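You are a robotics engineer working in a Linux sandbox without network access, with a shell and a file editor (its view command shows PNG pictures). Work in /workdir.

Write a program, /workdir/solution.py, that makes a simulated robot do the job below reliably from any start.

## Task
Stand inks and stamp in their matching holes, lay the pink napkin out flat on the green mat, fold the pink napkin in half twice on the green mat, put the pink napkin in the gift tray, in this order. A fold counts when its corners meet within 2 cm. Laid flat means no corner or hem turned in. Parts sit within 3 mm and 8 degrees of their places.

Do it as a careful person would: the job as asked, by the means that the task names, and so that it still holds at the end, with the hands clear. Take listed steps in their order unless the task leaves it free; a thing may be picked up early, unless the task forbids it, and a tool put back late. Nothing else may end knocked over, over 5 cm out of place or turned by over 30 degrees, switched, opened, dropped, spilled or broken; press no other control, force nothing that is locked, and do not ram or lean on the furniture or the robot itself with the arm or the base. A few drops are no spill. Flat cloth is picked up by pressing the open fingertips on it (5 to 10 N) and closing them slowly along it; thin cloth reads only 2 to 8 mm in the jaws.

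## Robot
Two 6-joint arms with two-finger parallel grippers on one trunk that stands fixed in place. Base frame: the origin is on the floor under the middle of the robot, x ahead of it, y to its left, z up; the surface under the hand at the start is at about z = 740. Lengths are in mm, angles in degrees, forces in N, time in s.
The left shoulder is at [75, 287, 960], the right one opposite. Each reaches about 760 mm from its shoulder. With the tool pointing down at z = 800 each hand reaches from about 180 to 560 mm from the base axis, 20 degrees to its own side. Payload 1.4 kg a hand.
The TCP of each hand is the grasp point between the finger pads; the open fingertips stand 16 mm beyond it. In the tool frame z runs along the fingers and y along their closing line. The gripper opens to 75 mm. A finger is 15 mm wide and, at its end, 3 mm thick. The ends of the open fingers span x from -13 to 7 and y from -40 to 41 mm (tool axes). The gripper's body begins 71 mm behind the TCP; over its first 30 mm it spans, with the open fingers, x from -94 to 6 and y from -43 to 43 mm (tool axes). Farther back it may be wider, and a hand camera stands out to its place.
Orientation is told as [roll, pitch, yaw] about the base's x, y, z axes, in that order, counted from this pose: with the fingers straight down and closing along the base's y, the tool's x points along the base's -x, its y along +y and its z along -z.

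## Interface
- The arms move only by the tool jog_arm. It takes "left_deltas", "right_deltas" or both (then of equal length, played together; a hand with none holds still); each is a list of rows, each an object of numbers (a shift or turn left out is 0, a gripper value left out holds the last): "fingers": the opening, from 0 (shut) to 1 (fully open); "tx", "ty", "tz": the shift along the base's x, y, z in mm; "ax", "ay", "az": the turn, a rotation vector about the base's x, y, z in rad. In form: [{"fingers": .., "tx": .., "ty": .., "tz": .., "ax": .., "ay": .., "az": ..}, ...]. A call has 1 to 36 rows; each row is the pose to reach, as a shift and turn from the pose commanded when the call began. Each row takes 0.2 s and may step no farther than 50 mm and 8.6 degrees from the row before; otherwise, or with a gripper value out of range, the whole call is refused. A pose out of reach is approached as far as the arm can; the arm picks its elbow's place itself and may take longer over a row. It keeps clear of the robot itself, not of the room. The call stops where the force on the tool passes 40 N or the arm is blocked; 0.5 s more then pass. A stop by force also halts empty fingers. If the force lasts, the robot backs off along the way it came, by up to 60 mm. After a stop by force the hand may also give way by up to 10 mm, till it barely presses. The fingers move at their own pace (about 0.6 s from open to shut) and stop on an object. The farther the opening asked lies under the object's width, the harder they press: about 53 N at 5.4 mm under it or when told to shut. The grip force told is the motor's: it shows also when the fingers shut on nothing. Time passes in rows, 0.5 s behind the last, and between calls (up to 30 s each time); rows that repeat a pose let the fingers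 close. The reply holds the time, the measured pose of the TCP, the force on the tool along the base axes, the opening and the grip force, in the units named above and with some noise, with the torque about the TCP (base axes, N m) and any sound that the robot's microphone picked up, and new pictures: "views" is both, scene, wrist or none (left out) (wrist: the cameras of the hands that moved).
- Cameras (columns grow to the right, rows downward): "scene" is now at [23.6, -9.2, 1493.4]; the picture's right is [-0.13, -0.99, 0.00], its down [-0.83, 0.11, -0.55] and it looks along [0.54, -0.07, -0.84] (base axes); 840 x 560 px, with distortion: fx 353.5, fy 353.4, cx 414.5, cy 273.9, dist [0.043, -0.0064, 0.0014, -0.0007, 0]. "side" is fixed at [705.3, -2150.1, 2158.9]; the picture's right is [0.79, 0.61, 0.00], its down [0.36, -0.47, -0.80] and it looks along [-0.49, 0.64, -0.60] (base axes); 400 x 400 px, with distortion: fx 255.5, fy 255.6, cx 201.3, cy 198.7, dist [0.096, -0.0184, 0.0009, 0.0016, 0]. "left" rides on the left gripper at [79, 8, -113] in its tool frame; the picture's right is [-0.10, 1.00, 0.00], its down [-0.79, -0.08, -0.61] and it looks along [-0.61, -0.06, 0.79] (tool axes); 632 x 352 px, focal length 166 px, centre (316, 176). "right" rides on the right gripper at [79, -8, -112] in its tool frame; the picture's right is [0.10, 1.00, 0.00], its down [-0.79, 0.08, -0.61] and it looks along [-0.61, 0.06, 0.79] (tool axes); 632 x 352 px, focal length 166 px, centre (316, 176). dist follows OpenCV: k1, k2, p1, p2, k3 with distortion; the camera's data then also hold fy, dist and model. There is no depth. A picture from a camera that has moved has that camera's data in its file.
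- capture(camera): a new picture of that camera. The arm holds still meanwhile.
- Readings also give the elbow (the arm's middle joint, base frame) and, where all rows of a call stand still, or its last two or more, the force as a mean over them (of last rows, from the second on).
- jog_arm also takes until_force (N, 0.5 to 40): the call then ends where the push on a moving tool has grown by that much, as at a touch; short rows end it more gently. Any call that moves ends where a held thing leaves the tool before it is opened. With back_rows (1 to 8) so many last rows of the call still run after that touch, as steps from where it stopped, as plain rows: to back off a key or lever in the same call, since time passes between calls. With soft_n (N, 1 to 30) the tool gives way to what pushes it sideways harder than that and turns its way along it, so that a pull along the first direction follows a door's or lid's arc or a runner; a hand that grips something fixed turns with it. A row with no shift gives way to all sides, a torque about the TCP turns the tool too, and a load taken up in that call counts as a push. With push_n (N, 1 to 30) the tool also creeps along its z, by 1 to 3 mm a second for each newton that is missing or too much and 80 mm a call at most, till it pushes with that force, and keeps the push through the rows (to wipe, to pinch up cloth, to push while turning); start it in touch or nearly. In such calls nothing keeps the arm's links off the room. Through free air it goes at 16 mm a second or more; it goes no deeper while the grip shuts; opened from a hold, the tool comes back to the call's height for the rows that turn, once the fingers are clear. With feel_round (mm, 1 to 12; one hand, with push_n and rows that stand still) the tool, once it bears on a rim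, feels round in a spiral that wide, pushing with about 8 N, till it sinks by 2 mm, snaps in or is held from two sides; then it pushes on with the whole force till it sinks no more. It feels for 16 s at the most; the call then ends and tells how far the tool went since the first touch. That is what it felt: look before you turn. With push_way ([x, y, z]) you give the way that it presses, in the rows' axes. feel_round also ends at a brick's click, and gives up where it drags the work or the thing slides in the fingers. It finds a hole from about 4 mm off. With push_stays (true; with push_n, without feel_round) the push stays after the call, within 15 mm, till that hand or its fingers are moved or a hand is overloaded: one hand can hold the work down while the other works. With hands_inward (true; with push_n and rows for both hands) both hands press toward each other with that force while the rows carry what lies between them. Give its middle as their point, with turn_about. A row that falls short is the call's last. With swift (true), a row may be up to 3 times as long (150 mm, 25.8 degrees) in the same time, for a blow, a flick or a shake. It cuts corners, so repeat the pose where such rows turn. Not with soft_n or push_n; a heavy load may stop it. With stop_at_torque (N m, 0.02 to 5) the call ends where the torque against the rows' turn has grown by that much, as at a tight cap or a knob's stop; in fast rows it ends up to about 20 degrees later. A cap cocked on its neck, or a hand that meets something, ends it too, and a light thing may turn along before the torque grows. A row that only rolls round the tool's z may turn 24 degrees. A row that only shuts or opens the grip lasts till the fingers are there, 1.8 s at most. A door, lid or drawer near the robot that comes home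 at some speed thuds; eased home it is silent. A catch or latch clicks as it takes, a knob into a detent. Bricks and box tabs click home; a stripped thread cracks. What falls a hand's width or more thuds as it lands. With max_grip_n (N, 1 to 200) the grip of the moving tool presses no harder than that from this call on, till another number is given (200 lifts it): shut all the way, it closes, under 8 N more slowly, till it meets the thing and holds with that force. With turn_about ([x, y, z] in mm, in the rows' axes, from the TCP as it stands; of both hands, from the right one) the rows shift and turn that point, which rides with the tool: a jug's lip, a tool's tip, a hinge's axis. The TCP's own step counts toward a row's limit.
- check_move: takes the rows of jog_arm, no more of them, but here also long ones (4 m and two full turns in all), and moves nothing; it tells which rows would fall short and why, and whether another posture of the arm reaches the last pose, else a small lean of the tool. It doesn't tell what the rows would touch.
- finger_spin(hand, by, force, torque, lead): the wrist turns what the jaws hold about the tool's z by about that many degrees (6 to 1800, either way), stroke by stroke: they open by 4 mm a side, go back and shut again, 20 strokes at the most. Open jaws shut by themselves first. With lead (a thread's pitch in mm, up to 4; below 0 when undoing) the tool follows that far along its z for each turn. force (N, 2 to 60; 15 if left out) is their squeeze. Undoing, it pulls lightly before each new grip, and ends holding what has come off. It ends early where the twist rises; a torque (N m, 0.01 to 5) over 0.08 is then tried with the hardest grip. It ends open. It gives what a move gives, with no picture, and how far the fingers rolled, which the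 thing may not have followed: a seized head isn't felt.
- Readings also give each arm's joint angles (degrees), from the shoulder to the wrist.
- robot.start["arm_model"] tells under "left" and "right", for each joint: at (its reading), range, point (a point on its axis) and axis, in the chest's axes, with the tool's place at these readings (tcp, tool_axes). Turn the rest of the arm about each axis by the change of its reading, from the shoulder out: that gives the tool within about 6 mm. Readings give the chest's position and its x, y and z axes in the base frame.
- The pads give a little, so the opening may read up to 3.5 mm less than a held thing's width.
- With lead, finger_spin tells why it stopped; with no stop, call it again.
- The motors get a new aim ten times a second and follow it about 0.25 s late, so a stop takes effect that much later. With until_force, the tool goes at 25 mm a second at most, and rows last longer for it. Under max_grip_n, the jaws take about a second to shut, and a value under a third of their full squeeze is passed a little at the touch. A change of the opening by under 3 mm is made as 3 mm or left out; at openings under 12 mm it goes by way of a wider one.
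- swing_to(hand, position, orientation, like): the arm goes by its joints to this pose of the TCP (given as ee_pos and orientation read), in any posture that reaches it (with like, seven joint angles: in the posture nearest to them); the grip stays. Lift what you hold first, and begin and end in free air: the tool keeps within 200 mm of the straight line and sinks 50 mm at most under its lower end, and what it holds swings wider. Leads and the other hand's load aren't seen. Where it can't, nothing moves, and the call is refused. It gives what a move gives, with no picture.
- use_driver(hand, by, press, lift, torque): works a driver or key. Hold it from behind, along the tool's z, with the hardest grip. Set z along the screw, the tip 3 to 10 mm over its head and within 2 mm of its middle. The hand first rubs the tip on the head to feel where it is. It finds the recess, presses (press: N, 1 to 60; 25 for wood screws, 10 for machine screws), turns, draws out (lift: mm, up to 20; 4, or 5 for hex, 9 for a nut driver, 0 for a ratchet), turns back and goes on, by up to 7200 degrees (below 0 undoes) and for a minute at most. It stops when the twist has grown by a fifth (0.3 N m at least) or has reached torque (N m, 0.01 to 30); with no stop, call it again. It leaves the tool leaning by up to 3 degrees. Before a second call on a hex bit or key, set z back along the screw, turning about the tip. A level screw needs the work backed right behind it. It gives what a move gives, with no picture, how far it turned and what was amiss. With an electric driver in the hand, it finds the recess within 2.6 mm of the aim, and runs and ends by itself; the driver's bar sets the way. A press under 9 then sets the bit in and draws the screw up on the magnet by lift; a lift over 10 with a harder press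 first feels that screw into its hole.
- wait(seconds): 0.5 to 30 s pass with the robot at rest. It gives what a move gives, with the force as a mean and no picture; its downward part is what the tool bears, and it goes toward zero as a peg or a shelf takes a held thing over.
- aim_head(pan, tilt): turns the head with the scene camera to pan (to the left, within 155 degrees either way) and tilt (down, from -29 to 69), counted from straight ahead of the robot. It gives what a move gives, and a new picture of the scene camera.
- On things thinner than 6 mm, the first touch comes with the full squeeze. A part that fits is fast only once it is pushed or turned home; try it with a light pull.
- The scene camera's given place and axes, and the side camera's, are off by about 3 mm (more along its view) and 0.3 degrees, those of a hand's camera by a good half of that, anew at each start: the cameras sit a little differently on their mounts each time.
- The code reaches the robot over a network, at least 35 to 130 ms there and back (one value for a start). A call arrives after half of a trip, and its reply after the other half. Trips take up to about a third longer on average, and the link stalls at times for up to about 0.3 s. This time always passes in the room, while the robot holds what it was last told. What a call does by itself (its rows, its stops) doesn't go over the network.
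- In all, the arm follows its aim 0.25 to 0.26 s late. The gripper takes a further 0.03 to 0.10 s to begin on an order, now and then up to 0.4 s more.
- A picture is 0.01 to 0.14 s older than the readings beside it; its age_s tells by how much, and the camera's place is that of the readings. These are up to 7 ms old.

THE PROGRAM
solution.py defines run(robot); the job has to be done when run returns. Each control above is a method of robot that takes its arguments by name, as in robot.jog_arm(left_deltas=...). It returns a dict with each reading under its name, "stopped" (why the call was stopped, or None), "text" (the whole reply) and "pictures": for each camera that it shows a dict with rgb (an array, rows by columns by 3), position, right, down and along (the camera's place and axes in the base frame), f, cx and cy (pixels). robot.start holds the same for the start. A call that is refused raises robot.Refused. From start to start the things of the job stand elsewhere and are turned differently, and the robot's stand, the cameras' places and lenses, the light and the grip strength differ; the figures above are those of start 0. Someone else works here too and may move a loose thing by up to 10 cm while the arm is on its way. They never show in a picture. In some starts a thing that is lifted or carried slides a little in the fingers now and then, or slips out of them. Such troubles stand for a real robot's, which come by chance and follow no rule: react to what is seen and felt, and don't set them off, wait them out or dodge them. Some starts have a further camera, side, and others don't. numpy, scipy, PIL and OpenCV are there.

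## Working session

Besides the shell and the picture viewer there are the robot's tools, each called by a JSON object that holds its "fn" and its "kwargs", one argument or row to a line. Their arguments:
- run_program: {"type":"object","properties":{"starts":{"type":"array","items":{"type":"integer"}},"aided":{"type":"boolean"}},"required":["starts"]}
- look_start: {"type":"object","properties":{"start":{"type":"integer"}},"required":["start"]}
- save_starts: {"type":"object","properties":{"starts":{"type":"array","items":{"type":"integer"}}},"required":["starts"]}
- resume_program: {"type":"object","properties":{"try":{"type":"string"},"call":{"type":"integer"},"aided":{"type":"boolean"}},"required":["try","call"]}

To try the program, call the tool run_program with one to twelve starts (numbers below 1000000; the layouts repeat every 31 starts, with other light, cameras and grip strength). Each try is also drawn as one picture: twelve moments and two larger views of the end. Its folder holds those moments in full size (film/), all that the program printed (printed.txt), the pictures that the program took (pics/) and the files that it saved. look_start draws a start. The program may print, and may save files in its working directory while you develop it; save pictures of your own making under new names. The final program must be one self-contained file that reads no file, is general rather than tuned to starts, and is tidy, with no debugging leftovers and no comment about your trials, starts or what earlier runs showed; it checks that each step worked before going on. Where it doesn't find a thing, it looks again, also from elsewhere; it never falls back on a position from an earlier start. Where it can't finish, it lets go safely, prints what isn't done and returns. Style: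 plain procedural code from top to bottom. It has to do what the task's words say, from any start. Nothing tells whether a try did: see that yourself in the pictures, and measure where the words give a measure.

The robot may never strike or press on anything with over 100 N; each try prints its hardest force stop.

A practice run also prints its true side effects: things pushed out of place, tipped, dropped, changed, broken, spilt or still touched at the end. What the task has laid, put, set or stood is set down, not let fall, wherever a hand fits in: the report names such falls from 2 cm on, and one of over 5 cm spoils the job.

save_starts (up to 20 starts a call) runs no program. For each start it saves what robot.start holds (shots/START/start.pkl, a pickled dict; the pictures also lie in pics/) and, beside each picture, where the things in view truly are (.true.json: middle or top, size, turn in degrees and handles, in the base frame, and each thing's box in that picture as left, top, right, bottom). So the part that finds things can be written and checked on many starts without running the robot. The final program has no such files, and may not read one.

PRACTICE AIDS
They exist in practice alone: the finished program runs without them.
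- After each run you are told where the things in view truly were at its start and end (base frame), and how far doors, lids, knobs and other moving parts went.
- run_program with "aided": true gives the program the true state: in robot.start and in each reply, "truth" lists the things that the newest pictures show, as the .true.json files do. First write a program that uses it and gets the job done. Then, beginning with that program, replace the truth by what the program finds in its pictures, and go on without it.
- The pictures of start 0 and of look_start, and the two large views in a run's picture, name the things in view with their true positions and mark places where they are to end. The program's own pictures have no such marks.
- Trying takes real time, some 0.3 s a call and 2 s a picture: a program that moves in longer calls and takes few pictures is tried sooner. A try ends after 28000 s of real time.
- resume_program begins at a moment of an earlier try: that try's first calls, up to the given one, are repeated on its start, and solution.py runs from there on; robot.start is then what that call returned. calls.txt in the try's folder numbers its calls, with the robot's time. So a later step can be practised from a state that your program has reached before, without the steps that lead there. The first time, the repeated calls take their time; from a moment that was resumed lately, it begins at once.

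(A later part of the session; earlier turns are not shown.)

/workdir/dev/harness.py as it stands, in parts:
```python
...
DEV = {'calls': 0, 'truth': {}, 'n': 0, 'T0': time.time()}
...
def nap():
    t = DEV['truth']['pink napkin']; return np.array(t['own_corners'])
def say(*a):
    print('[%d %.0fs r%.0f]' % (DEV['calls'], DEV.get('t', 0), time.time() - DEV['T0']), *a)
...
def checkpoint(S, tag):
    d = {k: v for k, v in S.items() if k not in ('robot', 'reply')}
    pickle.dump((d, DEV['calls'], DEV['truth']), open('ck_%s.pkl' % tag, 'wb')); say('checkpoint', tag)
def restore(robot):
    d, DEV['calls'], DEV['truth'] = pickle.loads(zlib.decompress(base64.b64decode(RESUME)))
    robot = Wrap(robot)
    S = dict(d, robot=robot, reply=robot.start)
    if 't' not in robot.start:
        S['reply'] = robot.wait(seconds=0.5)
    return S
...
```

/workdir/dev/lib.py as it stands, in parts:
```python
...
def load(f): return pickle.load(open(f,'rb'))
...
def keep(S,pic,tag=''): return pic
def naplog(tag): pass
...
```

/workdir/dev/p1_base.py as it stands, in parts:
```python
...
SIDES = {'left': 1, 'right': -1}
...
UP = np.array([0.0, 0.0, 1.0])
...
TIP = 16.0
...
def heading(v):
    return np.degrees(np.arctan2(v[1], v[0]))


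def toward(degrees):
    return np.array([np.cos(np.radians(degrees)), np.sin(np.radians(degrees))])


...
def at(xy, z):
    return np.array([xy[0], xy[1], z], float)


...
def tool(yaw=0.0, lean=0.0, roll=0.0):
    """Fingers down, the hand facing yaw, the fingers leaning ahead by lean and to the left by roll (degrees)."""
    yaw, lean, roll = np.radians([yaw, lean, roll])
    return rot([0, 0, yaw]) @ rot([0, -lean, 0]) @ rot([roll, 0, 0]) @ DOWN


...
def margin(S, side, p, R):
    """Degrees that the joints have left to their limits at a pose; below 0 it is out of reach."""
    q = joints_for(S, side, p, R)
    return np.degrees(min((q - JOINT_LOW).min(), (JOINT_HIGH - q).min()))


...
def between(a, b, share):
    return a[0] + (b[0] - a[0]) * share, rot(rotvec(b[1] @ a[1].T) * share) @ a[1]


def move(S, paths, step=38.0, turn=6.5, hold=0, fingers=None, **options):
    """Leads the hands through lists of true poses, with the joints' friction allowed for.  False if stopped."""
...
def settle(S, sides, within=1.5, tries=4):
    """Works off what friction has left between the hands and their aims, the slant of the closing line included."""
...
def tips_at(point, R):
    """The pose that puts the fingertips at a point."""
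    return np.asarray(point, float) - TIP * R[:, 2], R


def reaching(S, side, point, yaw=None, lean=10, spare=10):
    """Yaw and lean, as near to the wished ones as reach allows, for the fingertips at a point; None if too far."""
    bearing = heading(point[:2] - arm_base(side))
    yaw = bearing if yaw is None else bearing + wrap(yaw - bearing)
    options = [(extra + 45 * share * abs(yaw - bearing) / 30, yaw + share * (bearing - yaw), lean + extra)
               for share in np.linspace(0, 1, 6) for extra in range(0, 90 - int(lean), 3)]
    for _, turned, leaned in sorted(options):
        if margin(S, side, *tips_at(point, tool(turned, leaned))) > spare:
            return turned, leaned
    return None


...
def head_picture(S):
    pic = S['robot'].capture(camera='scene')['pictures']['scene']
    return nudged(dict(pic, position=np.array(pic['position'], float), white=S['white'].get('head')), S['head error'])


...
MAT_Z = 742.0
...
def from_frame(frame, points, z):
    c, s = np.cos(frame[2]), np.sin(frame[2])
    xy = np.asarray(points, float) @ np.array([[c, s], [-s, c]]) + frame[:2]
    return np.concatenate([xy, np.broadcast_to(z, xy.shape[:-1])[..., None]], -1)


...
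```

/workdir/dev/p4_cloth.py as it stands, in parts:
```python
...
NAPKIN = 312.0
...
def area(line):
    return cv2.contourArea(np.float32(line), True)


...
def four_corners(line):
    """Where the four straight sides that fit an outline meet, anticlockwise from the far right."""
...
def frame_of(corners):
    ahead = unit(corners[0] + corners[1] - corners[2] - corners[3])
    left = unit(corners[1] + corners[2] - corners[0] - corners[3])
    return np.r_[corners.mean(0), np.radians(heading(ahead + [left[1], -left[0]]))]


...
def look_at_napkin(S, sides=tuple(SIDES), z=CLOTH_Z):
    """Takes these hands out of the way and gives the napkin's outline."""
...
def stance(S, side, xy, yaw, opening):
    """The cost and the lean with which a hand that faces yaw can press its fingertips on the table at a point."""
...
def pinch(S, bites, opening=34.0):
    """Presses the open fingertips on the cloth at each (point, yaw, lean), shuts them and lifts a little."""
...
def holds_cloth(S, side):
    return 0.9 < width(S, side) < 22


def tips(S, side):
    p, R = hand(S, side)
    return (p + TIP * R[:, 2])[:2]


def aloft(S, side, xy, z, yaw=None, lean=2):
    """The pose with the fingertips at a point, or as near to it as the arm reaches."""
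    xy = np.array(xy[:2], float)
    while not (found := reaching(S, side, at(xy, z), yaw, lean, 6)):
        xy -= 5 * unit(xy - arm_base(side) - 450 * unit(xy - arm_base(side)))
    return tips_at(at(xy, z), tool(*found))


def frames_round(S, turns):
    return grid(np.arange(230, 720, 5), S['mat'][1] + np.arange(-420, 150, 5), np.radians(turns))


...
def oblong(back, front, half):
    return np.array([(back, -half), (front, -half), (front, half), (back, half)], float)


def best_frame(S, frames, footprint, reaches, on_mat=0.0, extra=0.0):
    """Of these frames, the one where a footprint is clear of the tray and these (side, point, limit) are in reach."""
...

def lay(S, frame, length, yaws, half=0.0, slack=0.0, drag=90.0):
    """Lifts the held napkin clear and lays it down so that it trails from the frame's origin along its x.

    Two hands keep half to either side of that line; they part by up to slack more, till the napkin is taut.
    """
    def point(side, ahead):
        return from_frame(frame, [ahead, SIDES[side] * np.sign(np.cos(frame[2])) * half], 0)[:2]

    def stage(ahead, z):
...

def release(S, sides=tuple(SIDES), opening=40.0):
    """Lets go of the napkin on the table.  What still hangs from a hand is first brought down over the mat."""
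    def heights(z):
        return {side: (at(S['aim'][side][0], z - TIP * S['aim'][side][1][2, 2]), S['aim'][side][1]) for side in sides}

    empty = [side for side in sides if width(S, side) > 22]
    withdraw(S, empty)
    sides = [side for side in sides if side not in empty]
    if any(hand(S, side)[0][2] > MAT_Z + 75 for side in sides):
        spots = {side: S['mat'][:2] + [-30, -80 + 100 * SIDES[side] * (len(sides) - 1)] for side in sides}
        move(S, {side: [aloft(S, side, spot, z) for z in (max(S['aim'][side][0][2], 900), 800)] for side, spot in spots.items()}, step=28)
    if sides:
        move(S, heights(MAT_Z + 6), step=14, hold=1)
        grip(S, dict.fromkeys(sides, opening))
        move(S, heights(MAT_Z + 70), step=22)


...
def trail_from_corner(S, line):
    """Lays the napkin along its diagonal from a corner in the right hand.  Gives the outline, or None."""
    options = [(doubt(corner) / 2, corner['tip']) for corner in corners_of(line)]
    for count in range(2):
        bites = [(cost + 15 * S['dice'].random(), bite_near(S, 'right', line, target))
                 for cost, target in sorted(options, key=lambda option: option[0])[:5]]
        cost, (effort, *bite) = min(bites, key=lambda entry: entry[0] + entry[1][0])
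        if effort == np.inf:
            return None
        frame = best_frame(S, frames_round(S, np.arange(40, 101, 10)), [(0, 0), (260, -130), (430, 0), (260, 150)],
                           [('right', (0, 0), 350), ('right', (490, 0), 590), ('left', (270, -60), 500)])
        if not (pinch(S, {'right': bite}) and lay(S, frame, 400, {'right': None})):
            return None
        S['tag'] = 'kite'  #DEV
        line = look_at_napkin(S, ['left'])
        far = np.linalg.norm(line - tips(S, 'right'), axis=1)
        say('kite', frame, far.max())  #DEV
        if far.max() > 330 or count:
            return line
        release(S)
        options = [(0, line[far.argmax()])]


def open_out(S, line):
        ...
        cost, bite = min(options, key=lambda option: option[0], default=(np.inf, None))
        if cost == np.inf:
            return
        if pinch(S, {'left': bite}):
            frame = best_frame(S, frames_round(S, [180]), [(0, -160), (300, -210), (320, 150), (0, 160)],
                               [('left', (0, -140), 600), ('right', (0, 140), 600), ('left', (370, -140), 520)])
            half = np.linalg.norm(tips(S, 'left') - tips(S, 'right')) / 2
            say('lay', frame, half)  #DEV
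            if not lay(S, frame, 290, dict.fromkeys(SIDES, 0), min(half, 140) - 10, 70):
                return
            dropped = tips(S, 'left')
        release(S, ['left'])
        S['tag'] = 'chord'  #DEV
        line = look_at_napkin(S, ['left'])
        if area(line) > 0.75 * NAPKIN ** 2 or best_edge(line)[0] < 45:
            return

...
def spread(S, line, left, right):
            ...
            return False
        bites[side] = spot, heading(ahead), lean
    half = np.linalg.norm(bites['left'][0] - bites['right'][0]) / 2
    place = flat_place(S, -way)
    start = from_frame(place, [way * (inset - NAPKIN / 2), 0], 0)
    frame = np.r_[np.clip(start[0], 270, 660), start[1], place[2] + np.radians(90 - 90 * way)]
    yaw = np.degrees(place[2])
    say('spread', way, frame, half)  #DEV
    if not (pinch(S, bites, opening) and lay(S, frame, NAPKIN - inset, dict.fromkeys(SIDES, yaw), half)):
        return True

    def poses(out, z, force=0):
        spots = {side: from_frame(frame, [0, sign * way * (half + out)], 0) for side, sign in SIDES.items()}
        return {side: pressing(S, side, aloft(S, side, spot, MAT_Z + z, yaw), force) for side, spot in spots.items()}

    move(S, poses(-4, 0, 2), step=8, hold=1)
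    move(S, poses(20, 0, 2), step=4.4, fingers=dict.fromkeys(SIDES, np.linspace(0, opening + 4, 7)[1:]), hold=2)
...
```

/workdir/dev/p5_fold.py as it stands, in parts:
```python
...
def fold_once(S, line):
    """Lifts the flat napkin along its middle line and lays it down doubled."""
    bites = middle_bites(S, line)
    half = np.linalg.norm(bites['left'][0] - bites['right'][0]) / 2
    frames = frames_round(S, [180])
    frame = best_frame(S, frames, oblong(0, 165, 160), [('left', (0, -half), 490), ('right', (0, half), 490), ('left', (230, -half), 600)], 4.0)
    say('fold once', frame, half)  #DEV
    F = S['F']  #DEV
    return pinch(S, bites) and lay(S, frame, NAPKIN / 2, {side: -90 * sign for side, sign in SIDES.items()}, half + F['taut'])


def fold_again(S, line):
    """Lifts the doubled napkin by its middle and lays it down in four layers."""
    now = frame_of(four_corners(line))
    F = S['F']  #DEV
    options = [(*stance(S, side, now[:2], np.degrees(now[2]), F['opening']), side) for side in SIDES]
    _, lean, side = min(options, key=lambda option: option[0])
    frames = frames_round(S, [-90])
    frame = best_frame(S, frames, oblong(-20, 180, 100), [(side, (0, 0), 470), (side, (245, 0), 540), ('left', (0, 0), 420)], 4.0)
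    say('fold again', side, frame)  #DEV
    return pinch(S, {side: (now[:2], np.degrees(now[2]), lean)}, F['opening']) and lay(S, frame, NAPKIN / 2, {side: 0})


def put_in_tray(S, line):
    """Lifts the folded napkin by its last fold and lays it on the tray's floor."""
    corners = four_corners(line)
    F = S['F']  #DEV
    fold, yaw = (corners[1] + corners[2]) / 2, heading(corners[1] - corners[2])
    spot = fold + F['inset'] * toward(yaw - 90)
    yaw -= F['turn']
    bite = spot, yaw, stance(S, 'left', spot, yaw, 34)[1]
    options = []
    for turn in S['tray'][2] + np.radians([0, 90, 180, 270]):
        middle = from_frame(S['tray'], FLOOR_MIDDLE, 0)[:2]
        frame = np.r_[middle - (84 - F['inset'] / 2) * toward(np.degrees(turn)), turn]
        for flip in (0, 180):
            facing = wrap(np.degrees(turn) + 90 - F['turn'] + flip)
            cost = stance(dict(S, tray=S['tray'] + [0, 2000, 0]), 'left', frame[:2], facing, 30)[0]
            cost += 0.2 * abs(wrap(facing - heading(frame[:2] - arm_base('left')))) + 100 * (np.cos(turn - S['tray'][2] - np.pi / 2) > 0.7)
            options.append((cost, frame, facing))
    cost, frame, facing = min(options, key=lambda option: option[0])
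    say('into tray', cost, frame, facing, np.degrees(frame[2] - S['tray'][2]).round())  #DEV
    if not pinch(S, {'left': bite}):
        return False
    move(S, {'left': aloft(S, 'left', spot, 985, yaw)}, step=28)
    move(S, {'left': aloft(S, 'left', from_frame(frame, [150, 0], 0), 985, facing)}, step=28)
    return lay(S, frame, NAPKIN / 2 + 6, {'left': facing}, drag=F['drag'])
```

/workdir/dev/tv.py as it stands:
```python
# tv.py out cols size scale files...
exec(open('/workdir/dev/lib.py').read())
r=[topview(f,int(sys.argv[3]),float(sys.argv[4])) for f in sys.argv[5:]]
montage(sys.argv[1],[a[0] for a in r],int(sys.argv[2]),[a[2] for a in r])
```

```bash
cd /workdir; cat dev/lib.py; ls shots | head -30; python3 - <<'E'
import json,glob,numpy as np
for s in range(20):
    T={}
    for f in glob.glob(f'shots/{s}/pics/*scene*.true.json'):
        d=json.load(open(f))
        for t in (d if isinstance(d,list) else d.get('things',[])): T[t['name']+('_top' if 'top' in t else '')]=t
    if 'gift tray' not in T: print(s,'no tray',list(T)); continue
    t=T['gift tray'];m=T['green mat_top']['top'];c=np.array(t['centre']);y=np.radians(t['yaw'])
    fl=c[:2]+31*np.array([-np.sin(y),np.cos(y)])
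    print(s,'mat',np.round(m),'tray',np.round(c),'yaw',round(t['yaw']),'floor',fl.round(),'rel',(fl-m[:2]).round(),'dR',round(np.linalg.norm(fl-[60,-300])),'dL',round(np.linalg.norm(fl-[60,300])), 'tilt',t.get('tilt'))
E
```

```text
import glob,pickle,json,sys,time
exec(''.join(open(f).read() for f in sorted(glob.glob('/workdir/dev/p[0-9]_*.py'))))
np.set_printoptions(precision=1,suppress=True,linewidth=200)
def load(f): return pickle.load(open(f,'rb'))
def montage(out,ims,cols,names=None):
    H=max(i.shape[0] for i in ims);W=max(i.shape[1] for i in ims)
    M=np.zeros(((len(ims)+cols-1)//cols*H,cols*W,3),np.uint8)
    for k,i in enumerate(ims):
        i=np.ascontiguousarray(np.clip(i,0,255).astype(np.uint8))
        if i.ndim==2: i=np.dstack([i]*3)
        if names: cv2.putText(i,str(names[k]),(4,14),0,0.45,(255,255,0),1)
        M[k//cols*H:k//cols*H+i.shape[0],k%cols*W:k%cols*W+i.shape[1]]=i
    cv2.imwrite(out,M[:,:,::-1])
def ortho(pic,frame,u,v,z):
    U,V=np.meshgrid(u,v)
    uv=project(pic,from_frame(frame,np.stack([U,V],-1),z)).astype(np.float32)
    return cv2.remap(pic['rgb'],uv[...,0],uv[...,1],cv2.INTER_CUBIC)

def say(*a): print(*a)
def keep(S,pic,tag=''): return pic
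def naplog(tag): pass
def topview(f,size=400,scale=1.6,centre=None):
    pic,T,H,W,mat=load(f);off=mat[:2]-T['green mat_top']['top'][:2]
    line=pic.get('line');c=(line.min(0)+line.max(0))/2 if centre is None and line is not None else (mat[:2] if centre is None else centre)
    u=(size/2-np.arange(size))*scale;U,V=np.meshgrid(u,u,indexing='ij')
    uv=project(pic,from_frame(np.r_[c,0],np.stack([U,V],-1),744)).astype(np.float32)
    im=cv2.remap(pic['rgb'],uv[...,0],uv[...,1],cv2.INTER_CUBIC)
    px=lambda p:np.int32(np.round((size/2-(np.asarray(p)[...,:2]-c)/scale)[...,::-1]))
    if line is not None:
        for p in px(line[::4]): cv2.circle(im,tuple(map(int,p)),0,(0,0,255),-1)
    for k,p in enumerate(T['pink napkin']['own_corners']):
        q=tuple(map(int,px(np.array(p[:2])+off)));cv2.circle(im,q,3,(255,255,0),1);cv2.putText(im,str(k),(q[0]+4,q[1]-4),0,0.4,(255,255,0),1)
    return im,px,f.split('/')[-2][4:]+' '+f.split('/')[-1][:-4].replace('_head','')+' %.2f'%T['pink napkin']['lies_open']
0
1
10
11
12
13
14
15
16
17
18
19
2
3
4
5
6
7
8
9
0 mat [525. -50. 742.] tray [485. 254. 754.] yaw 125 floor [460. 236.] rel [-65. 286.] dR 669 dL 405 tilt 0
1 mat [425.   0. 742.] tray [519. 330. 754.] yaw -34 floor [536. 356.] rel [111. 356.] dR 810 dL 480 tilt 0
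2 mat [ 425. -100.  742.] tray [388. 220. 754.] yaw -149 floor [404. 193.] rel [-21. 293.] dR 601 dL 360 tilt 1
3 mat [475. -50. 742.] tray [474. 189. 755.] yaw -77 floor [504. 196.] rel [ 29. 246.] dR 666 dL 456 tilt 1
4 mat [ 425. -100.  742.] tray [388. 236. 754.] yaw -106 floor [418. 227.] rel [ -7. 327.] dR 637 dL 365 tilt 0
5 mat [425. 100. 742.] tray [440. 441. 754.] yaw -171 floor [445. 410.] rel [ 20. 310.] dR 808 dL 400 tilt 0
6 mat [475. -50. 742.] tray [400. 293. 754.] yaw -19 floor [410. 322.] rel [-65. 372.] dR 714 dL 351 tilt 0
7 mat [425. -50. 742.] tray [400. 173. 755.] yaw -148 floor [416. 147.] rel [ -9. 197.] dR 571 dL 388 tilt 1
8 mat [475.  50. 742.] tray [521. 309. 755.] yaw 25 floor [508. 337.] rel [ 33. 287.] dR 779 dL 449 tilt 1
9 mat [425.   0. 742.] tray [460. 289. 754.] yaw 151 floor [445. 262.] rel [ 20. 262.] dR 681 dL 387 tilt 0
10 mat [475. -50. 742.] tray [503. 238. 754.] yaw 70 floor [474. 249.] rel [ -1. 299.] dR 687 dL 417 tilt 1
11 mat [425.  50. 742.] tray [479. 272. 755.] yaw -105 floor [509. 264.] rel [ 84. 214.] dR 721 dL 450 tilt 1
12 mat [475.  50. 742.] tray [527. 440. 753.] yaw 86 floor [496. 442.] rel [ 21. 392.] dR 861 dL 459 tilt 0
13 mat [475.   0. 742.] tray [424. 329. 754.] yaw -2 floor [425. 360.] rel [-50. 360.] dR 754 dL 370 tilt 0
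14 mat [425.   0. 742.] tray [413. 344. 754.] yaw 170 floor [408. 313.] rel [-17. 313.] dR 705 dL 348 tilt 0
15 mat [475.  50. 742.] tray [503. 356. 754.] yaw -156 floor [516. 328.] rel [ 41. 278.] dR 776 dL 456 tilt 0
16 mat [525.  50. 742.] tray [562. 263. 755.] yaw -112 floor [591. 251.] rel [ 66. 201.] dR 765 dL 533 tilt 1
17 mat [375.  50. 742.] tray [360. 354. 754.] yaw 74 floor [330. 363.] rel [-45. 313.] dR 716 dL 277 tilt 0
18 mat [ 425. -100.  742.] tray [414. 238. 753.] yaw -85 floor [445. 241.] rel [ 20. 341.] dR 664 dL 389 tilt 0
19 mat [425. -50. 742.] tray [450. 241. 754.] yaw 33 floor [433. 267.] rel [  8. 317.] dR 679 dL 375 tilt 0
```

```bash
cd /workdir; for s in 2 4 11 16 5; do echo "== $s"; grep -B5 "RESULT fold1.*taut" runs/024_start$s/printed.txt | grep -E "pinch|up run|fold1 open|fold once" | cut -c1-420 | sed 's/array//g; s/np.float64//g'; done
```

```text
== 2
[380 603s r726] fold once [ 490.  -124.5    3.1] 136.44804179521276
[390 628s r754] pinch [('left', ([430.2,   4.4, -90.2,   3. ])), ('right', ([ 429.2, -268.5,   89.8,    3. ]))] [([-1.4, -0.9, 11.5]), ([-4.7, -1.2, 13.1])] [([-1.8, -0.4]), ([-0.4, -2.1])] [1.5, 1.8]
[392 632s r761] up run 236 half 140 open 0.06 top 922.0 [[245, 29, 769], [244, 29, 769], [236, -278, 764], [253, -276, 767]] 
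[398 644s r782] fold1 open 0.5 top 754.0 [[361, 33, 745], [357, 32, 748], [352, -275, 747], [360, -279, 743]] 
[538 916s r1348] fold once [ 490.  -124.5    3.1] 135.56687102626321
[548 941s r1383] pinch [('left', ([414.1,  13.5, -89.5,   3. ])), ('right', ([ 416.4, -257.6,   90.5,    3. ]))] [([-0.9,  1.7, 11. ]), ([-4.5, -0.4, 12.5])] [([1.2, 1.7]), ([-1.3, -1.3])] [1.8, 1.8]
[550 945s r1394] up run 236 half 144 open 0.1 top 922.0 [[266, -288, 779], [242, -278, 776], [246, 23, 768], [250, 22, 770]] 
[556 958s r1421] fold1 open 0.49 top 767.0 [[375, -286, 743], [357, -275, 743], [356, 28, 747], [362, 28, 743]] 
[769 1354s r2269] fold once [ 490.  -124.5    3.1] 136.85327533347242
[778 1374s r2288] pinch [('left', ([418. ,  17.2, -90.1,   3. ])), ('right', ([ 417.3, -256.5,   89.9,    3. ]))] [([-1.9,  2.5, 12.3]), ([-1.7, -1.3,  9.4])] [([1.9, 2.2]), ([-0.7, -1. ])] [1.8, 1.8]
[780 1378s r2296] up run 236 half 145 open 0.07 top 923.0 [[244, -277, 768], [253, 30, 767], [268, 23, 769], [260, -277, 773]] 
[786 1390s r2318] fold1 open 0.49 top 755.0 [[357, -275, 745], [358, 33, 746], [362, 30, 747], [378, -266, 743]] 
== 4
[851 1529s r2971] fold once [495.  -85.3   3.1] 135.05780176045448
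[861 1550s r3003] pinch [('left', ([412.6,  29.9, -87.4,   3. ])), ('right', ([ 424.8, -239.9,   92.6,    3. ]))] [([-1.8,  2.2, 11.6]), ([-5.7, -0.2,  8.5])] [([-1.6,  1.8]), ([-4.5, -0. ])] [1.8, 1.8]
[863 1554s r3018] up run 241 half 139 open 0.07 top 926.0 [[246, 68, 764], [225, -238, 780], [249, -244, 771], [249, 59, 767]] 
[869 1567s r3053] fold1 open 0.49 top 760.0 [[362, 78, 743], [359, -230, 757], [362, -238, 747], [377, 74, 748]] 
== 11
[448 718s r965] fold once [510.   23.    3.1] 137.5751236187352
[458 738s r992] pinch [('left', ([420. , 150.9, -91.2,   3. ])), ('right', ([ 414.2, -124.2,   88.8,    3. ]))] [([ 0. , -0.7, 10.8]), ([-7.1, -1.6,  9.2])] [([ 0.5, -0. ]), ([-5.8, -2.1])] [1.6, 0.0]
[463 747s r1005] fold1 open 0.9 top 766.0 [[551, 174, 743], [284, 183, 747], [252, -129, 743], [553, -138, 743]] 
[519 851s r1144] fold once [510.   23.    3.1] 137.11251888201326
[528 871s r1171] pinch [('left', ([412.1, 158.4, -89. ,   3. ])), ('right', ([ 416.7, -115.7,   91. ,    3. ]))] [([-0.6,  0.9, 12.2]), ([-2.8,  0.7,  9.7])] [([-0.2,  1.3]), ([-4.1, -0.3])] [1.8, 1.8]
[530 875s r1181] up run 246 half 146 open 0.06 top 922.0 [[268, 184, 768], [252, 181, 765], [260, -128, 762], [271, -121, 764]] 
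[536 887s r1208] fold1 open 0.5 top 759.0 [[377, 185, 748], [362, 180, 749], [367, -134, 743], [374, -127, 743]] 
[1183 2093s r4263] fold once [510.   23.    3.1] 136.69840908455757
[1193 2117s r4307] pinch [('left', ([430.7, 152. , -88.4,   3. ])), ('right', ([ 438.5, -121.3,   91.6,    3. ]))] [([-2.6, -1.1, 11.7]), ([-3.7, -1.4,  9.8])] [([-0.4, -0.8]), ([-2.7, -0. ])] [2.1, 2.3]
[1194 2121s r4318] up run 246 half 140 open 0.07 top 919.0 [[258, 182, 763], [244, -122, 766], [261, -126, 763], [271, 172, 764]] 
[1200 2132s r4350] fold1 open 0.49 top 756.0 [[367, 183, 743], [369, -124, 756], [373, -129, 743], [372, 178, 743]] 
== 16
[490 818s r1176] fold once [535.   24.2   3.1] 136.90435251457313
[502 849s r1229] pinch [('left', ([517.8, 153.2, -87.7,   3. ])), ('right', ([ 528.6, -120.4,   92.3,    6. ]))] [([ 0.1,  1.6, 12.6]), ([ 0.6, -0.2, 10.9])] [([0.2, 2. ]), ([ 1.1, -0.3])] [0.8, 1.8]
[507 858s r1241] fold1 open 0.86 top 769.0 [[658, 175, 747], [392, 181, 748], [387, -129, 743], [659, -135, 743]] 
[538 923s r1347] fold once [535.   24.2   3.1] 135.8510387129203
[548 950s r1386] pinch [('left', ([551.3, 153.6, -90.1,   6. ])), ('right', ([ 550.9, -118.1,   89.9,   15. ]))] [([-4.4, -0.3, 11.8]), ([-3.8, -3. , 11.9])] [([ 0.7, -1.1]), ([-0. , -3.2])] [2.0, 2.0]
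[550 954s r1397] up run 201 half 139 open 0.08 top 924.0 [[335, 184, 771], [313, 180, 767], [326, -131, 769], [336, -126, 768]] 
[556 967s r1425] fold1 open 0.5 top 757.0 [[401, 190, 743], [391, 186, 745], [384, -125, 743], [389, -124, 743]] 
[863 1592s r2820] fold once [535.   24.2   3.1] 135.44658610804564
[873 1619s r2869] pinch [('left', ([519.1, 149.6, -90. ,   3. ])), ('right', ([ 518.9, -121.3,   90. ,    3. ]))] [([-3. , -0.1, 10.9]), ([-4.2,  0.7, 10. ])] [([ 0.1, -0.4]), ([ 0.6, -0.9])] [1.8, 1.8]
[875 1623s r2888] up run 201 half 144 open 0.08 top 920.0 [[317, -123, 763], [321, 183, 765], [348, 179, 767], [338, -122, 766]] 
[881 1635s r2923] fold1 open 0.5 top 756.0 [[385, -122, 749], [388, 185, 743], [396, 188, 743], [394, -125, 744]] 
== 5
[652 1043s r1212] fold once [530.   73.6   3.1] 135.3648877500657
[662 1068s r1246] pinch [('left', ([402.7, 207.5, -87.5,   3. ])), ('right', ([414.3, -63. ,  92.5,   3. ]))] [([-2.1, -1.5, 11.2]), ([-2.1, -0.4, 12.4])] [([-2.4, -1.8]), ([-2.6, -0.9])] [1.8, 1.8]
[664 1072s r1256] up run 246 half 144 open 0.07 top 921.0 [[284, 229, 767], [300, 227, 767], [301, -75, 770], [279, -76, 765]] 
[670 1084s r1283] fold1 open 0.49 top 761.0 [[392, 227, 746], [400, 230, 743], [399, -83, 745], [388, -79, 749]] 
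```

```bash
cd /workdir; python3 dev/tv.py /tmp/a.png 4 480 0.8 runs/024_start2/p{398,556,786}_head_fold1.pkl runs/024_start4/p869_head_fold1.pkl runs/024_start11/p{536,1200}_head_fold1.pkl runs/024_start16/p{556,881}_head_fold1.pkl runs/024_start5/p670_head_fold1.pkl runs/024_start7/p{488,563,679}_head_*.pkl
```

```text
(no output)
```

View /tmp/a.png

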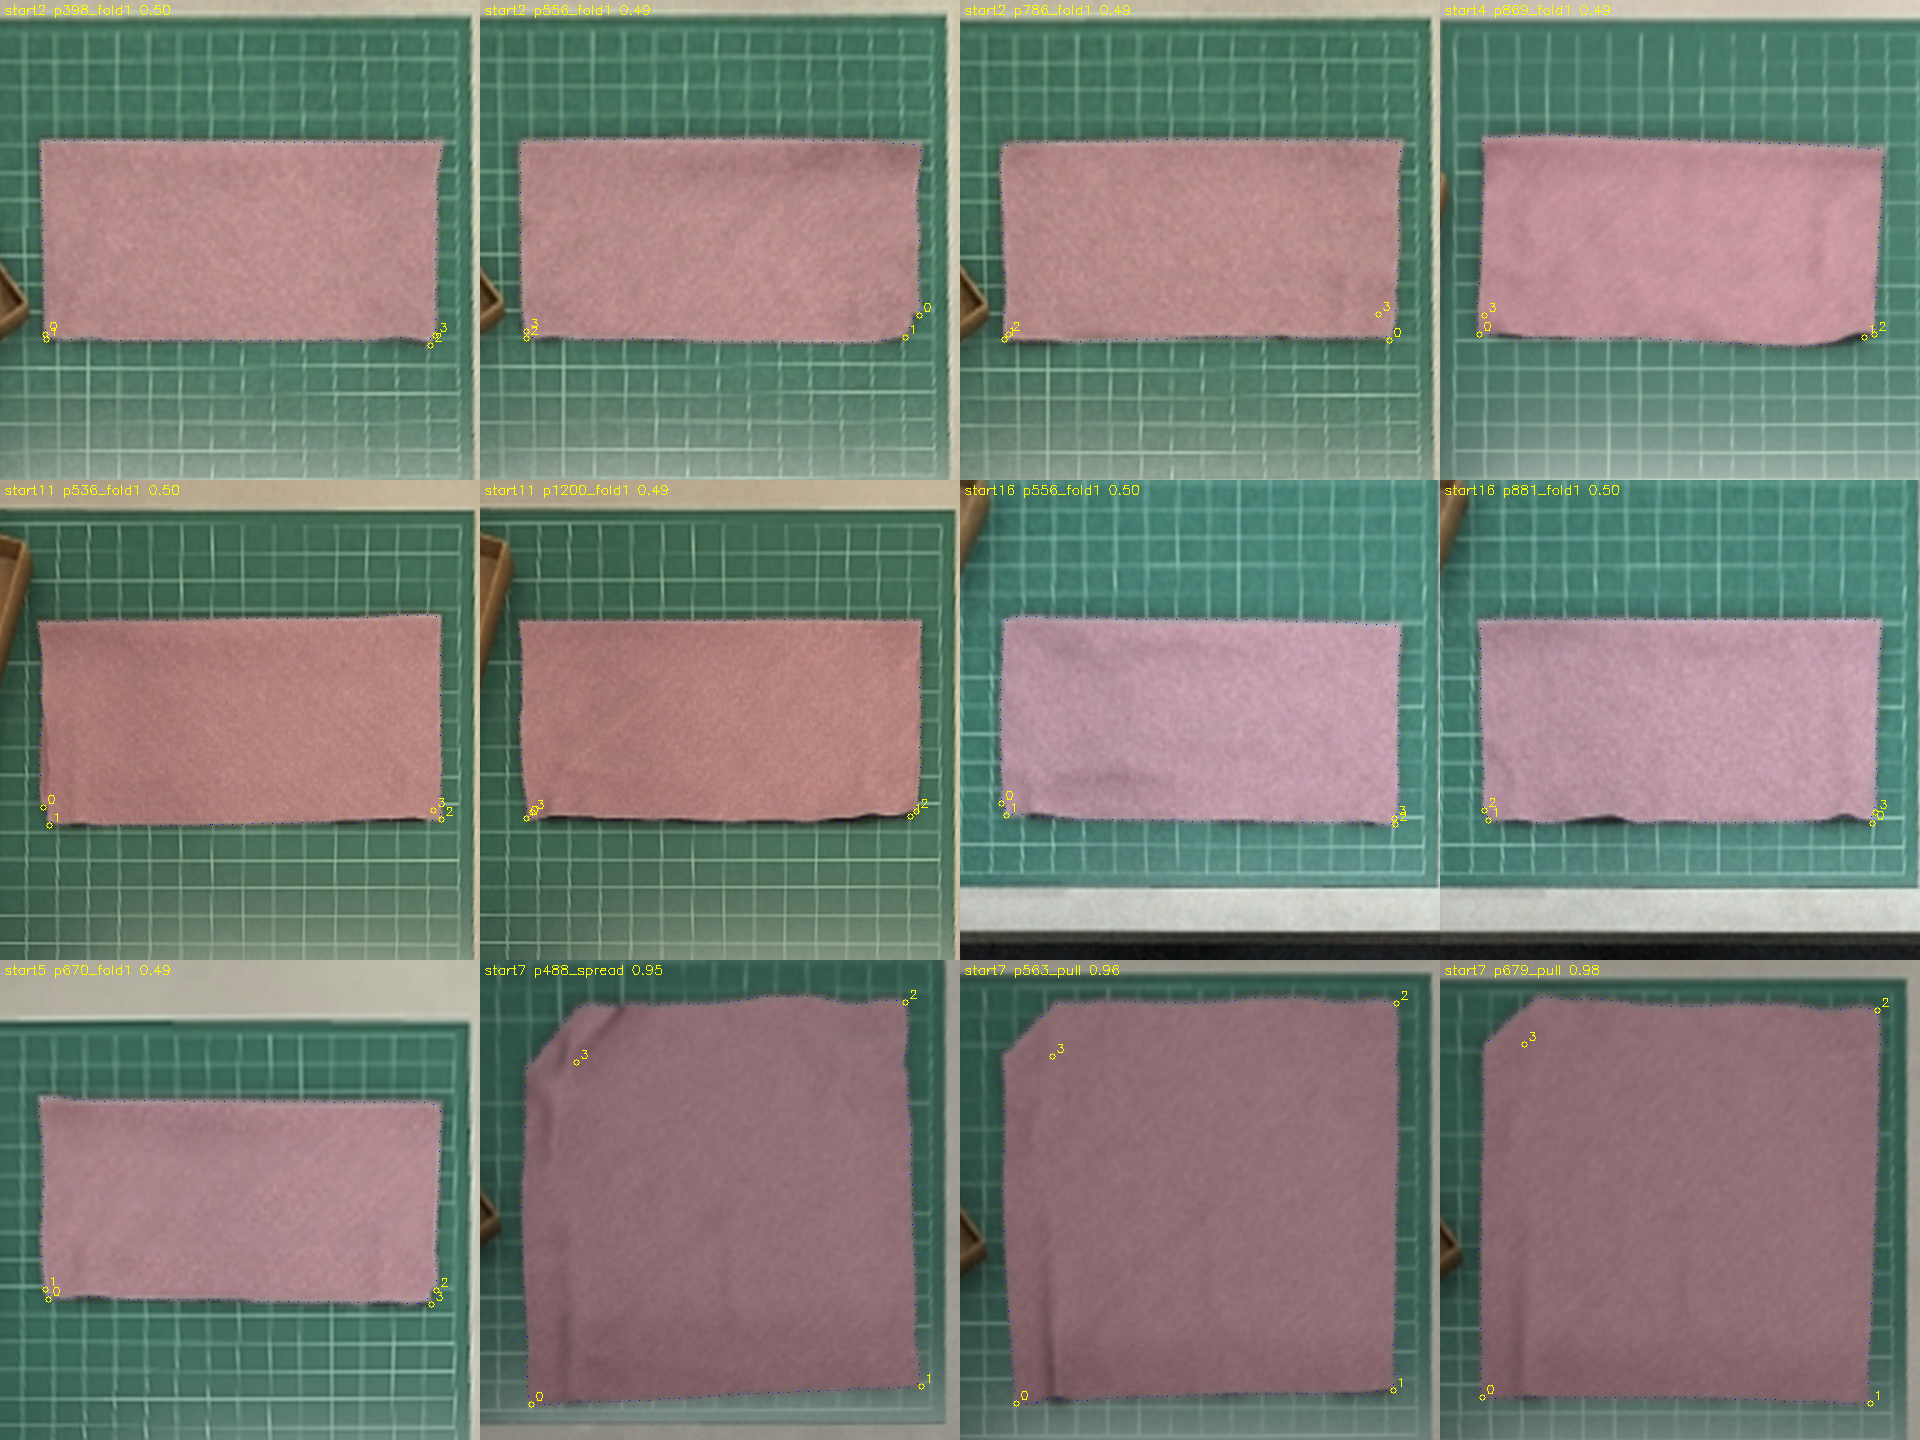

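```bash
cd /workdir; ls runs/024_start2/film runs/024_start2/*.png; python3 - <<'E'
import cv2,glob,numpy as np
fs=sorted(glob.glob('runs/024_start2/film/*'))
print([cv2.imread(f).shape for f in fs][:3])
a=cv2.imread('start0/pics/000_scene.png');b=cv2.imread('start0/pics/000_left.png')
cv2.imwrite('/tmp/a.png',np.vstack([cv2.resize(a,(1260,840)),cv2.resize(b,(1260,702))]))
E
grep -n "check_move" dev/exp*.py | cut -c1-330 | head
```

```text
runs/024_start2/film.png

runs/024_start2/film:
00_0s.png
01_88s.png
02_203s.png
03_347s.png
04_482s.png
05_644s.png
06_867s.png
07_987s.png
08_1138s.png
09_1224s.png
10_1335s.png
11_1416s.png
[(400, 640, 3), (400, 640, 3), (400, 640, 3)]
dev/exp12.py:6:        return robot.check_move(**{side+'_deltas':rows})['text']
```

View /tmp/a.png

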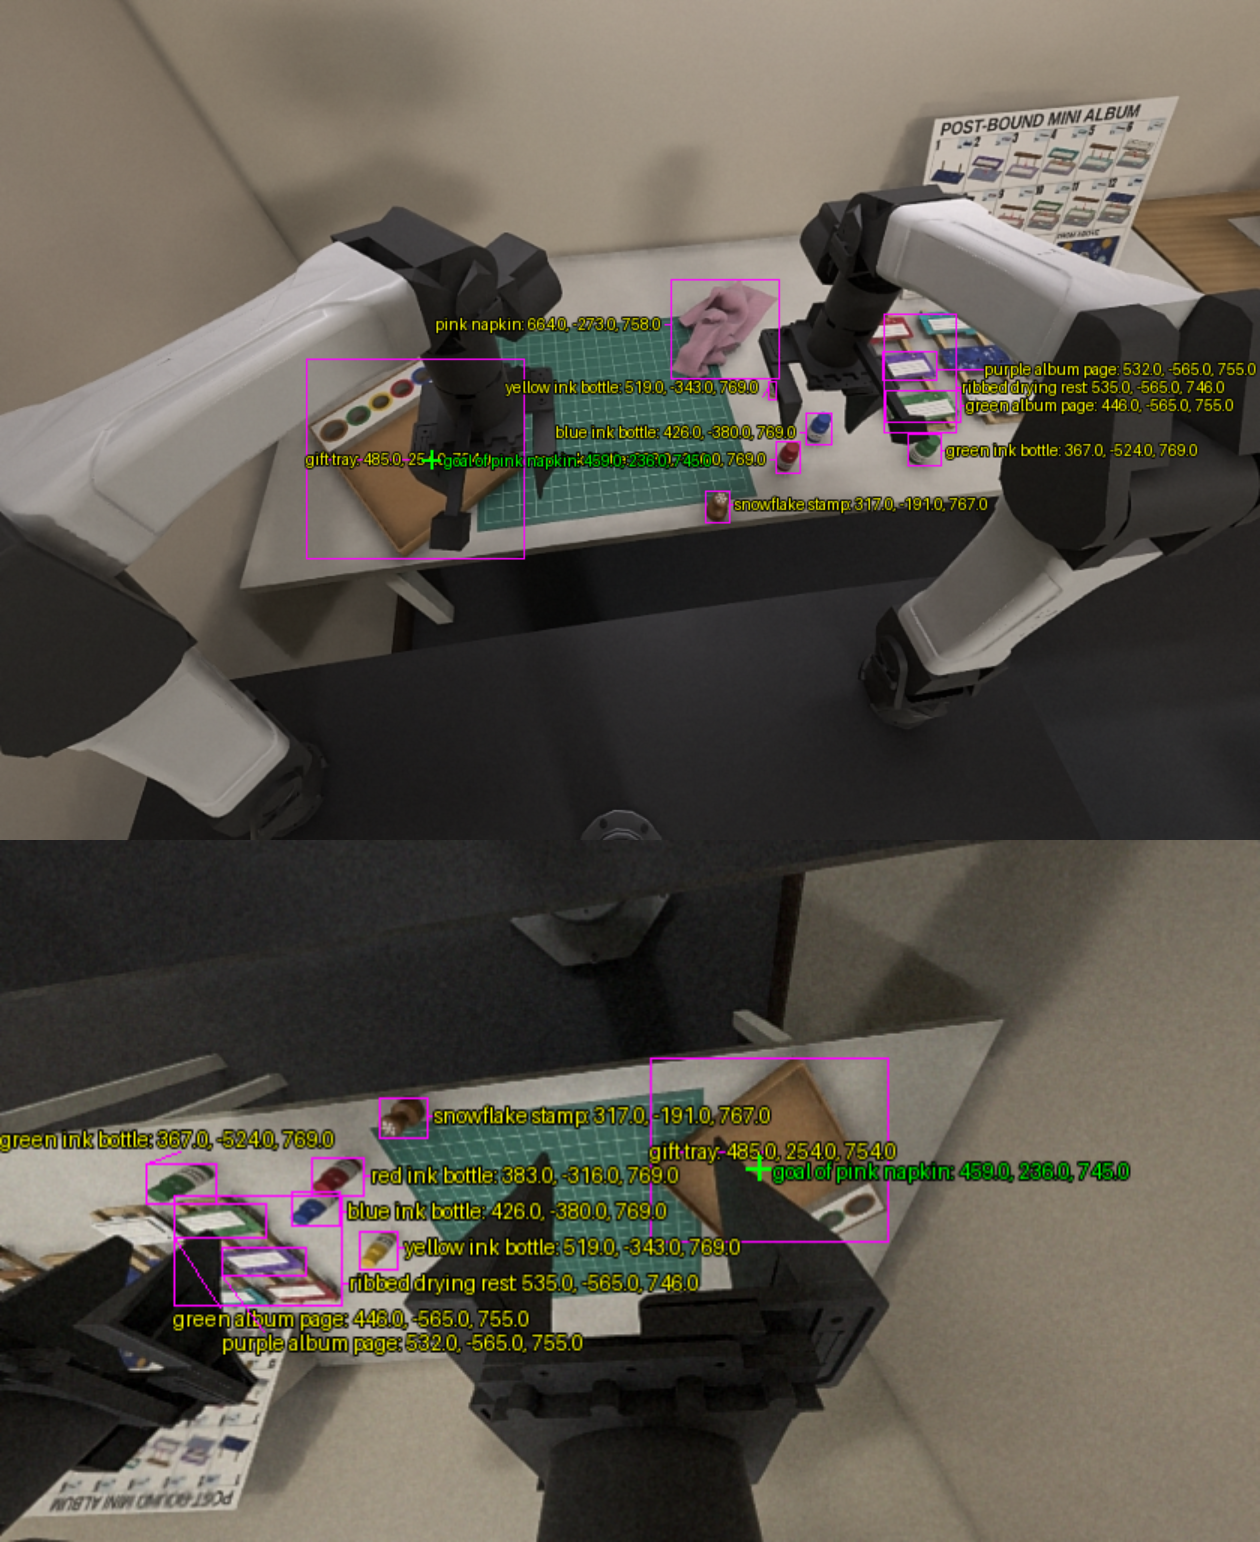

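```bash
cd /workdir; python3 - <<'E'
import re
p='dev/p1_base.py';s=open(p).read()
s=s.replace("def reaching(S, side, point, yaw=None, lean=10, spare=10):","def reaching(S, side, point, yaw=None, lean=10, spare=10, roll=0):")
s=s.replace("if margin(S, side, *tips_at(point, tool(turned, leaned))) > spare:\n            return turned, leaned","if margin(S, side, *tips_at(point, tool(turned, leaned, roll))) > spare:\n            return turned, leaned")
open(p,'w').write(s)
p='dev/p4_cloth.py';s=open(p).read()
s=s.replace("def aloft(S, side, xy, z, yaw=None, lean=2):","def aloft(S, side, xy, z, yaw=None, lean=2, roll=0):")
s=s.replace("reaching(S, side, at(xy, z), yaw, lean, 6)):","reaching(S, side, at(xy, z), yaw, lean, 6, roll)):")
s=s.replace("    return tips_at(at(xy, z), tool(*found))","    return tips_at(at(xy, z), tool(*found, roll))")
a=s.index("def lay(S");b=s.index("def release(")
s=s[:a]+'''def lay(S, frame, length, holds, slack=0.0, drag=90.0):
    """Lifts the held napkin clear and lays it down so that it trails from the frame's origin along its x.

    holds gives each hand's (y in the frame, yaw, roll).  Two hands part by up to slack more, till the napkin is taut.
    """
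    def point(side, ahead):
        return from_frame(frame, [ahead, holds[side][0] + np.sign(holds[side][0]) * wider], 0)[:2]

    def stage(ahead, z):
        return {side: aloft(S, side, point(side, ahead), z, yaw, 2, roll) for side, (_, yaw, roll) in holds.items()}

    top, run, wider = MAT_Z + length + 12, length + drag, 0.0
    while run > length and not all(point(side, run)[0] > max(250, S['mat'][0] - 200)
                                   and reaching(S, side, at(point(side, run), top), yaw, 2, 6, roll)
                                   for side, (_, yaw, roll) in holds.items()):
        run -= 5
    start, rise = stage(run, top), {}
    for side, (_, _, roll) in holds.items():
        (p, R), (far, turned) = S['aim'][side], start[side]
        spot, R_half = between((p + TIP * R[:, 2], R), (far + TIP * turned[:, 2], turned), 0.4)
        half_way = aloft(S, side, spot, MAT_Z + max(0.65 * length, 150), heading(R_half[:, 0]) + 180, 2, roll)
        rise[side] = [(p + UP * 50, R), half_way, start[side]][0 if p[2] < top else 2:]
    if not move(S, rise, step=32, hold=3):
        return False
    settle(S, holds, 4, 1)
    for _ in range(int(slack / 7)):
        wider += 7
        move(S, stage(run, top), hold=1)
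        settle(S, holds, 4, 1)
        lack = (np.linalg.norm(point('left', run) - point('right', run)) - np.linalg.norm(tips(S, 'left') - tips(S, 'right'))) / 2
        if lack > 7:
            wider -= lack
            break
    naplog('up run %d wider %d' % (run, wider))  #DEV
    late = 0.6 * (run - length)
    stages = [stage(late + (run - late) * share, MAT_Z + 24 + (top - MAT_Z - 24) * share) for share in (0.8, 0.6, 0.4, 0.2, 0)]
    stages.append(stage(0, MAT_Z + 16))
    return (move(S, {side: [poses[side] for poses in stages] for side in holds}, step=26, hold=1)
            and all(holds_cloth(S, side) for side in holds))


'''+s[b:]
s=s.replace("lay(S, frame, 400, {'right': None})","lay(S, frame, 400, {'right': (0, None, 0)})")
s=s.replace("if not lay(S, frame, 290, dict.fromkeys(SIDES, 0), min(half, 140) - 10, 70):","if not lay(S, frame, 290, {side: (sign * (10 - min(half, 140)), 0, 0) for side, sign in SIDES.items()}, 70):")
s=s.replace("lay(S, frame, NAPKIN - inset, dict.fromkeys(SIDES, yaw), half)):","lay(S, frame, NAPKIN - inset, {side: (sign * way * half, yaw, 0) for side, sign in SIDES.items()})):")
open(p,'w').write(s)
p='dev/p5_fold.py';s=open(p).read()
s=s.replace("{side: -90 * sign for side, sign in SIDES.items()}, half + F['taut'])","{side: (-sign * (half + F['taut']), -90 * sign, 0) for side, sign in SIDES.items()})")
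a=s.index("def fold_again(");b=s.index("def put_in_tray(")
s=s[:a]+'''def rolled(S, side, xy, z, yaw, roll):
    """The pose with the fingertips at a point and the hand rolled over to its own side."""
    return aloft(S, side, xy, z, yaw, 2, -SIDES[side] * roll)


def fold_again(S, line):
    """Lifts the doubled napkin along its short middle line, one hand behind the other, and lays it down in four layers."""
    corners = four_corners(line)
    F = S['F']  #DEV
    far, near = (corners[0] + corners[1]) / 2, (corners[2] + corners[3]) / 2
    yaw = np.degrees(frame_of(corners)[2])
    far, near = far - 20 * toward(yaw), near + 20 * toward(yaw)
    half = np.linalg.norm(far - near) / 2
    first, second = ('left', 'right') if far[1] > 0 else ('right', 'left')
    if not pinch(S, {first: (far, yaw, stance(S, first, far, yaw, 34)[1])}):
        return False
    move(S, {first: rolled(S, first, far, MAT_Z + 18, yaw, 52)}, hold=1)
    settle(S, [first], 2, 2)
    keep(S, head_picture(S), 'first')  #DEV
    if not pinch(S, {second: (near, yaw, stance(S, second, near, yaw, 34)[1])}):
        return False
    keep(S, head_picture(S), 'second')  #DEV
    move(S, {first: rolled(S, first, far, MAT_Z + 40, yaw, 35), second: rolled(S, second, near, MAT_Z + 40, yaw, 35)})
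    frames = frames_round(S, [-90])
    frame = best_frame(S, frames, oblong(-10, 170, 85), [(side, (run, aside), 520) for side, aside in ((first, half), (second, -half))
                                                       for run in (0, 220)], 4.0)
    say('fold again', first, frame, half)  #DEV
    holds = {first: (half + F['taut'], 0, -35 * SIDES[first]), second: (-half - F['taut'], 0, -35 * SIDES[second])}
    return lay(S, frame, NAPKIN / 2, holds, drag=70)


'''+s[b:]
s=s.replace("lay(S, frame, NAPKIN / 2 + 6, {'left': facing}, drag=F['drag'])","lay(S, frame, NAPKIN / 2 + 6, {'left': (0, facing, 0)}, drag=F['drag'])")
open(p,'w').write(s)
E
cat > dev/exp17.py <<'E'

def gaps():
    C=nap();return np.array([np.linalg.norm(C[a]-C[b]) for a,b in ((0,1),(2,3),(1,2),(3,0),(0,2),(1,3))]).astype(int)
def shown(S,tag):
    S['tag']=tag;line=look_at_napkin(S);C=four_corners(line)
    say('RESULT',tag,gaps(),np.linalg.norm(C-np.roll(C,1,0),axis=1).astype(int),np.array(cv2.minAreaRect(np.float32(line))[1]).astype(int),int(area(line)**.5),S['F']);return line
def run(robot):
    S=restore(robot)
    try:
        line=shown(S,'fold1');S['F']['taut']=4
        ok=fold_again(S,line);keep(S,head_picture(S),'laid');naplog('laid');release(S,opening=30);line=shown(S,'fold2')
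        checkpoint(S,'twice')
    except Exception: print(traceback.format_exc())
E
cat dev/build.py; cat dev/mock.py | head -60; python3 dev/build.py dev/exp17.py runs/024_start2/ck_once0.pkl
```

```text
import sys,base64,zlib,pickle,glob
# build.py exp.py [checkpoint.pkl]
s=''.join(open(f).read() for f in sorted(glob.glob('/workdir/dev/p[0-9]_*.py')))
if sys.argv[1]=='final':
    s+=open('/workdir/dev/main.py').read()
    s=''.join(l for l in s.splitlines(True) if '#DEV' not in l)
else:
    s+=open('/workdir/dev/harness.py').read()+open('/workdir/dev/explib.py').read()
    if len(sys.argv)>2:
        b=open(sys.argv[2],'rb').read()
        s+='RESUME = %r\n'%base64.b64encode(zlib.compress(b)).decode()
        print('resume at call',pickle.loads(b)[1])
    s+=open('/workdir/dev/'+sys.argv[1]).read()
compile(s,'solution.py','exec')
open('/workdir/solution.py','w').write(s)
# mock.py checkpoint.pkl head pictures...  : runs solution.py on a perfect robot that shows these pictures in turn
import sys,pickle,base64,zlib,os,numpy as np
src=open('/workdir/solution.py').read();G={};exec(compile(src,'solution.py','exec'),G)
ck=open(sys.argv[1],'rb').read();G['RESUME']=base64.b64encode(zlib.compress(ck)).decode();S0=pickle.loads(ck)[0]
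pics=[pickle.load(open(f,'rb'))[0] for f in sys.argv[2:]];os.chdir('/tmp/x')
Rot=G['Rotation'];DOWN=G['DOWN']
class Mock:
    Refused=ValueError
    def __init__(s):
        s.pose={k:G['forward'](k,S0['command'][k]) for k in ('left','right')};s.w=dict(left=75,right=75);s.t=0;s.start=s.reply()
    def reply(s):
        r={'t':s.t,'stopped':None,'text':'t: 0','pictures':{k:s.pic(k) for k in s.pose}}
        for k,(p,R) in s.pose.items():
            r[k+'_ee_pos']=list(p);r[k+'_orientation']=list(Rot.from_matrix(R@DOWN).as_euler('xyz',degrees=True));r[k+'_width']=s.w[k];r[k+'_force']=[0,0,0];r[k+'_joint angles']=[0]*7
        return r
    def pic(s,k):
        p,R=s.pose[k];A=R@np.array([[0,1,0],[-.79,0,-.61],[-.61,0,.79]]).T
        return dict(rgb=np.zeros((352,632,3),np.uint8),position=p+R@[79,0,-112],right=A[:,0],down=A[:,1],along=A[:,2],f=166,cx=316,cy=176)
    def jog_arm(s,**k):
        for side in s.pose:
            rows=k.get(side+'_deltas')
            if not rows: continue
            p0,R0=last=s.pose[side];assert len(rows)<=36
            for r in rows:
                p=p0+[r.get(a,0) for a in('tx','ty','tz')];R=G['rot']([r.get(a,0) for a in('ax','ay','az')])@R0
                assert np.linalg.norm(p-last[0])<=50 and np.degrees(np.linalg.norm(G['rotvec'](R@last[1].T)))<=8.6
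                last=p,R
                if 'fingers' in r: s.w[side]=max(75*r['fingers'],1.5)
            s.pose[side]=last;n=len(rows)
            if os.environ.get('V'): print('   ',side,n,(p+16*R[:,2]).round(),np.degrees(G['inverse'](side,p,R)).round(),s.w[side])
        s.t+=0.2*n+0.6;return s.reply()
    def wait(s,**k): return s.reply()
    def aim_head(s,**k): return s.capture()
    def capture(s,**k):
        r=s.reply();r['pictures']={'scene':G['nudged'](pics.pop(0) if len(pics)>1 else pics[0],-S0['head error'])};return r
G['run'](Mock())
resume at call 398Traceback (most recent call last):
  File "/workdir/dev/build.py", line 13, in <module>
    s+=open('/workdir/dev/'+sys.argv[1]).read()
       ~~~~^^^^^^^^^^^^^^^^^^^^^^^^^^^^^
FileNotFoundError: [Errno 2] No such file or directory: '/workdir/dev/dev/exp17.py'
```

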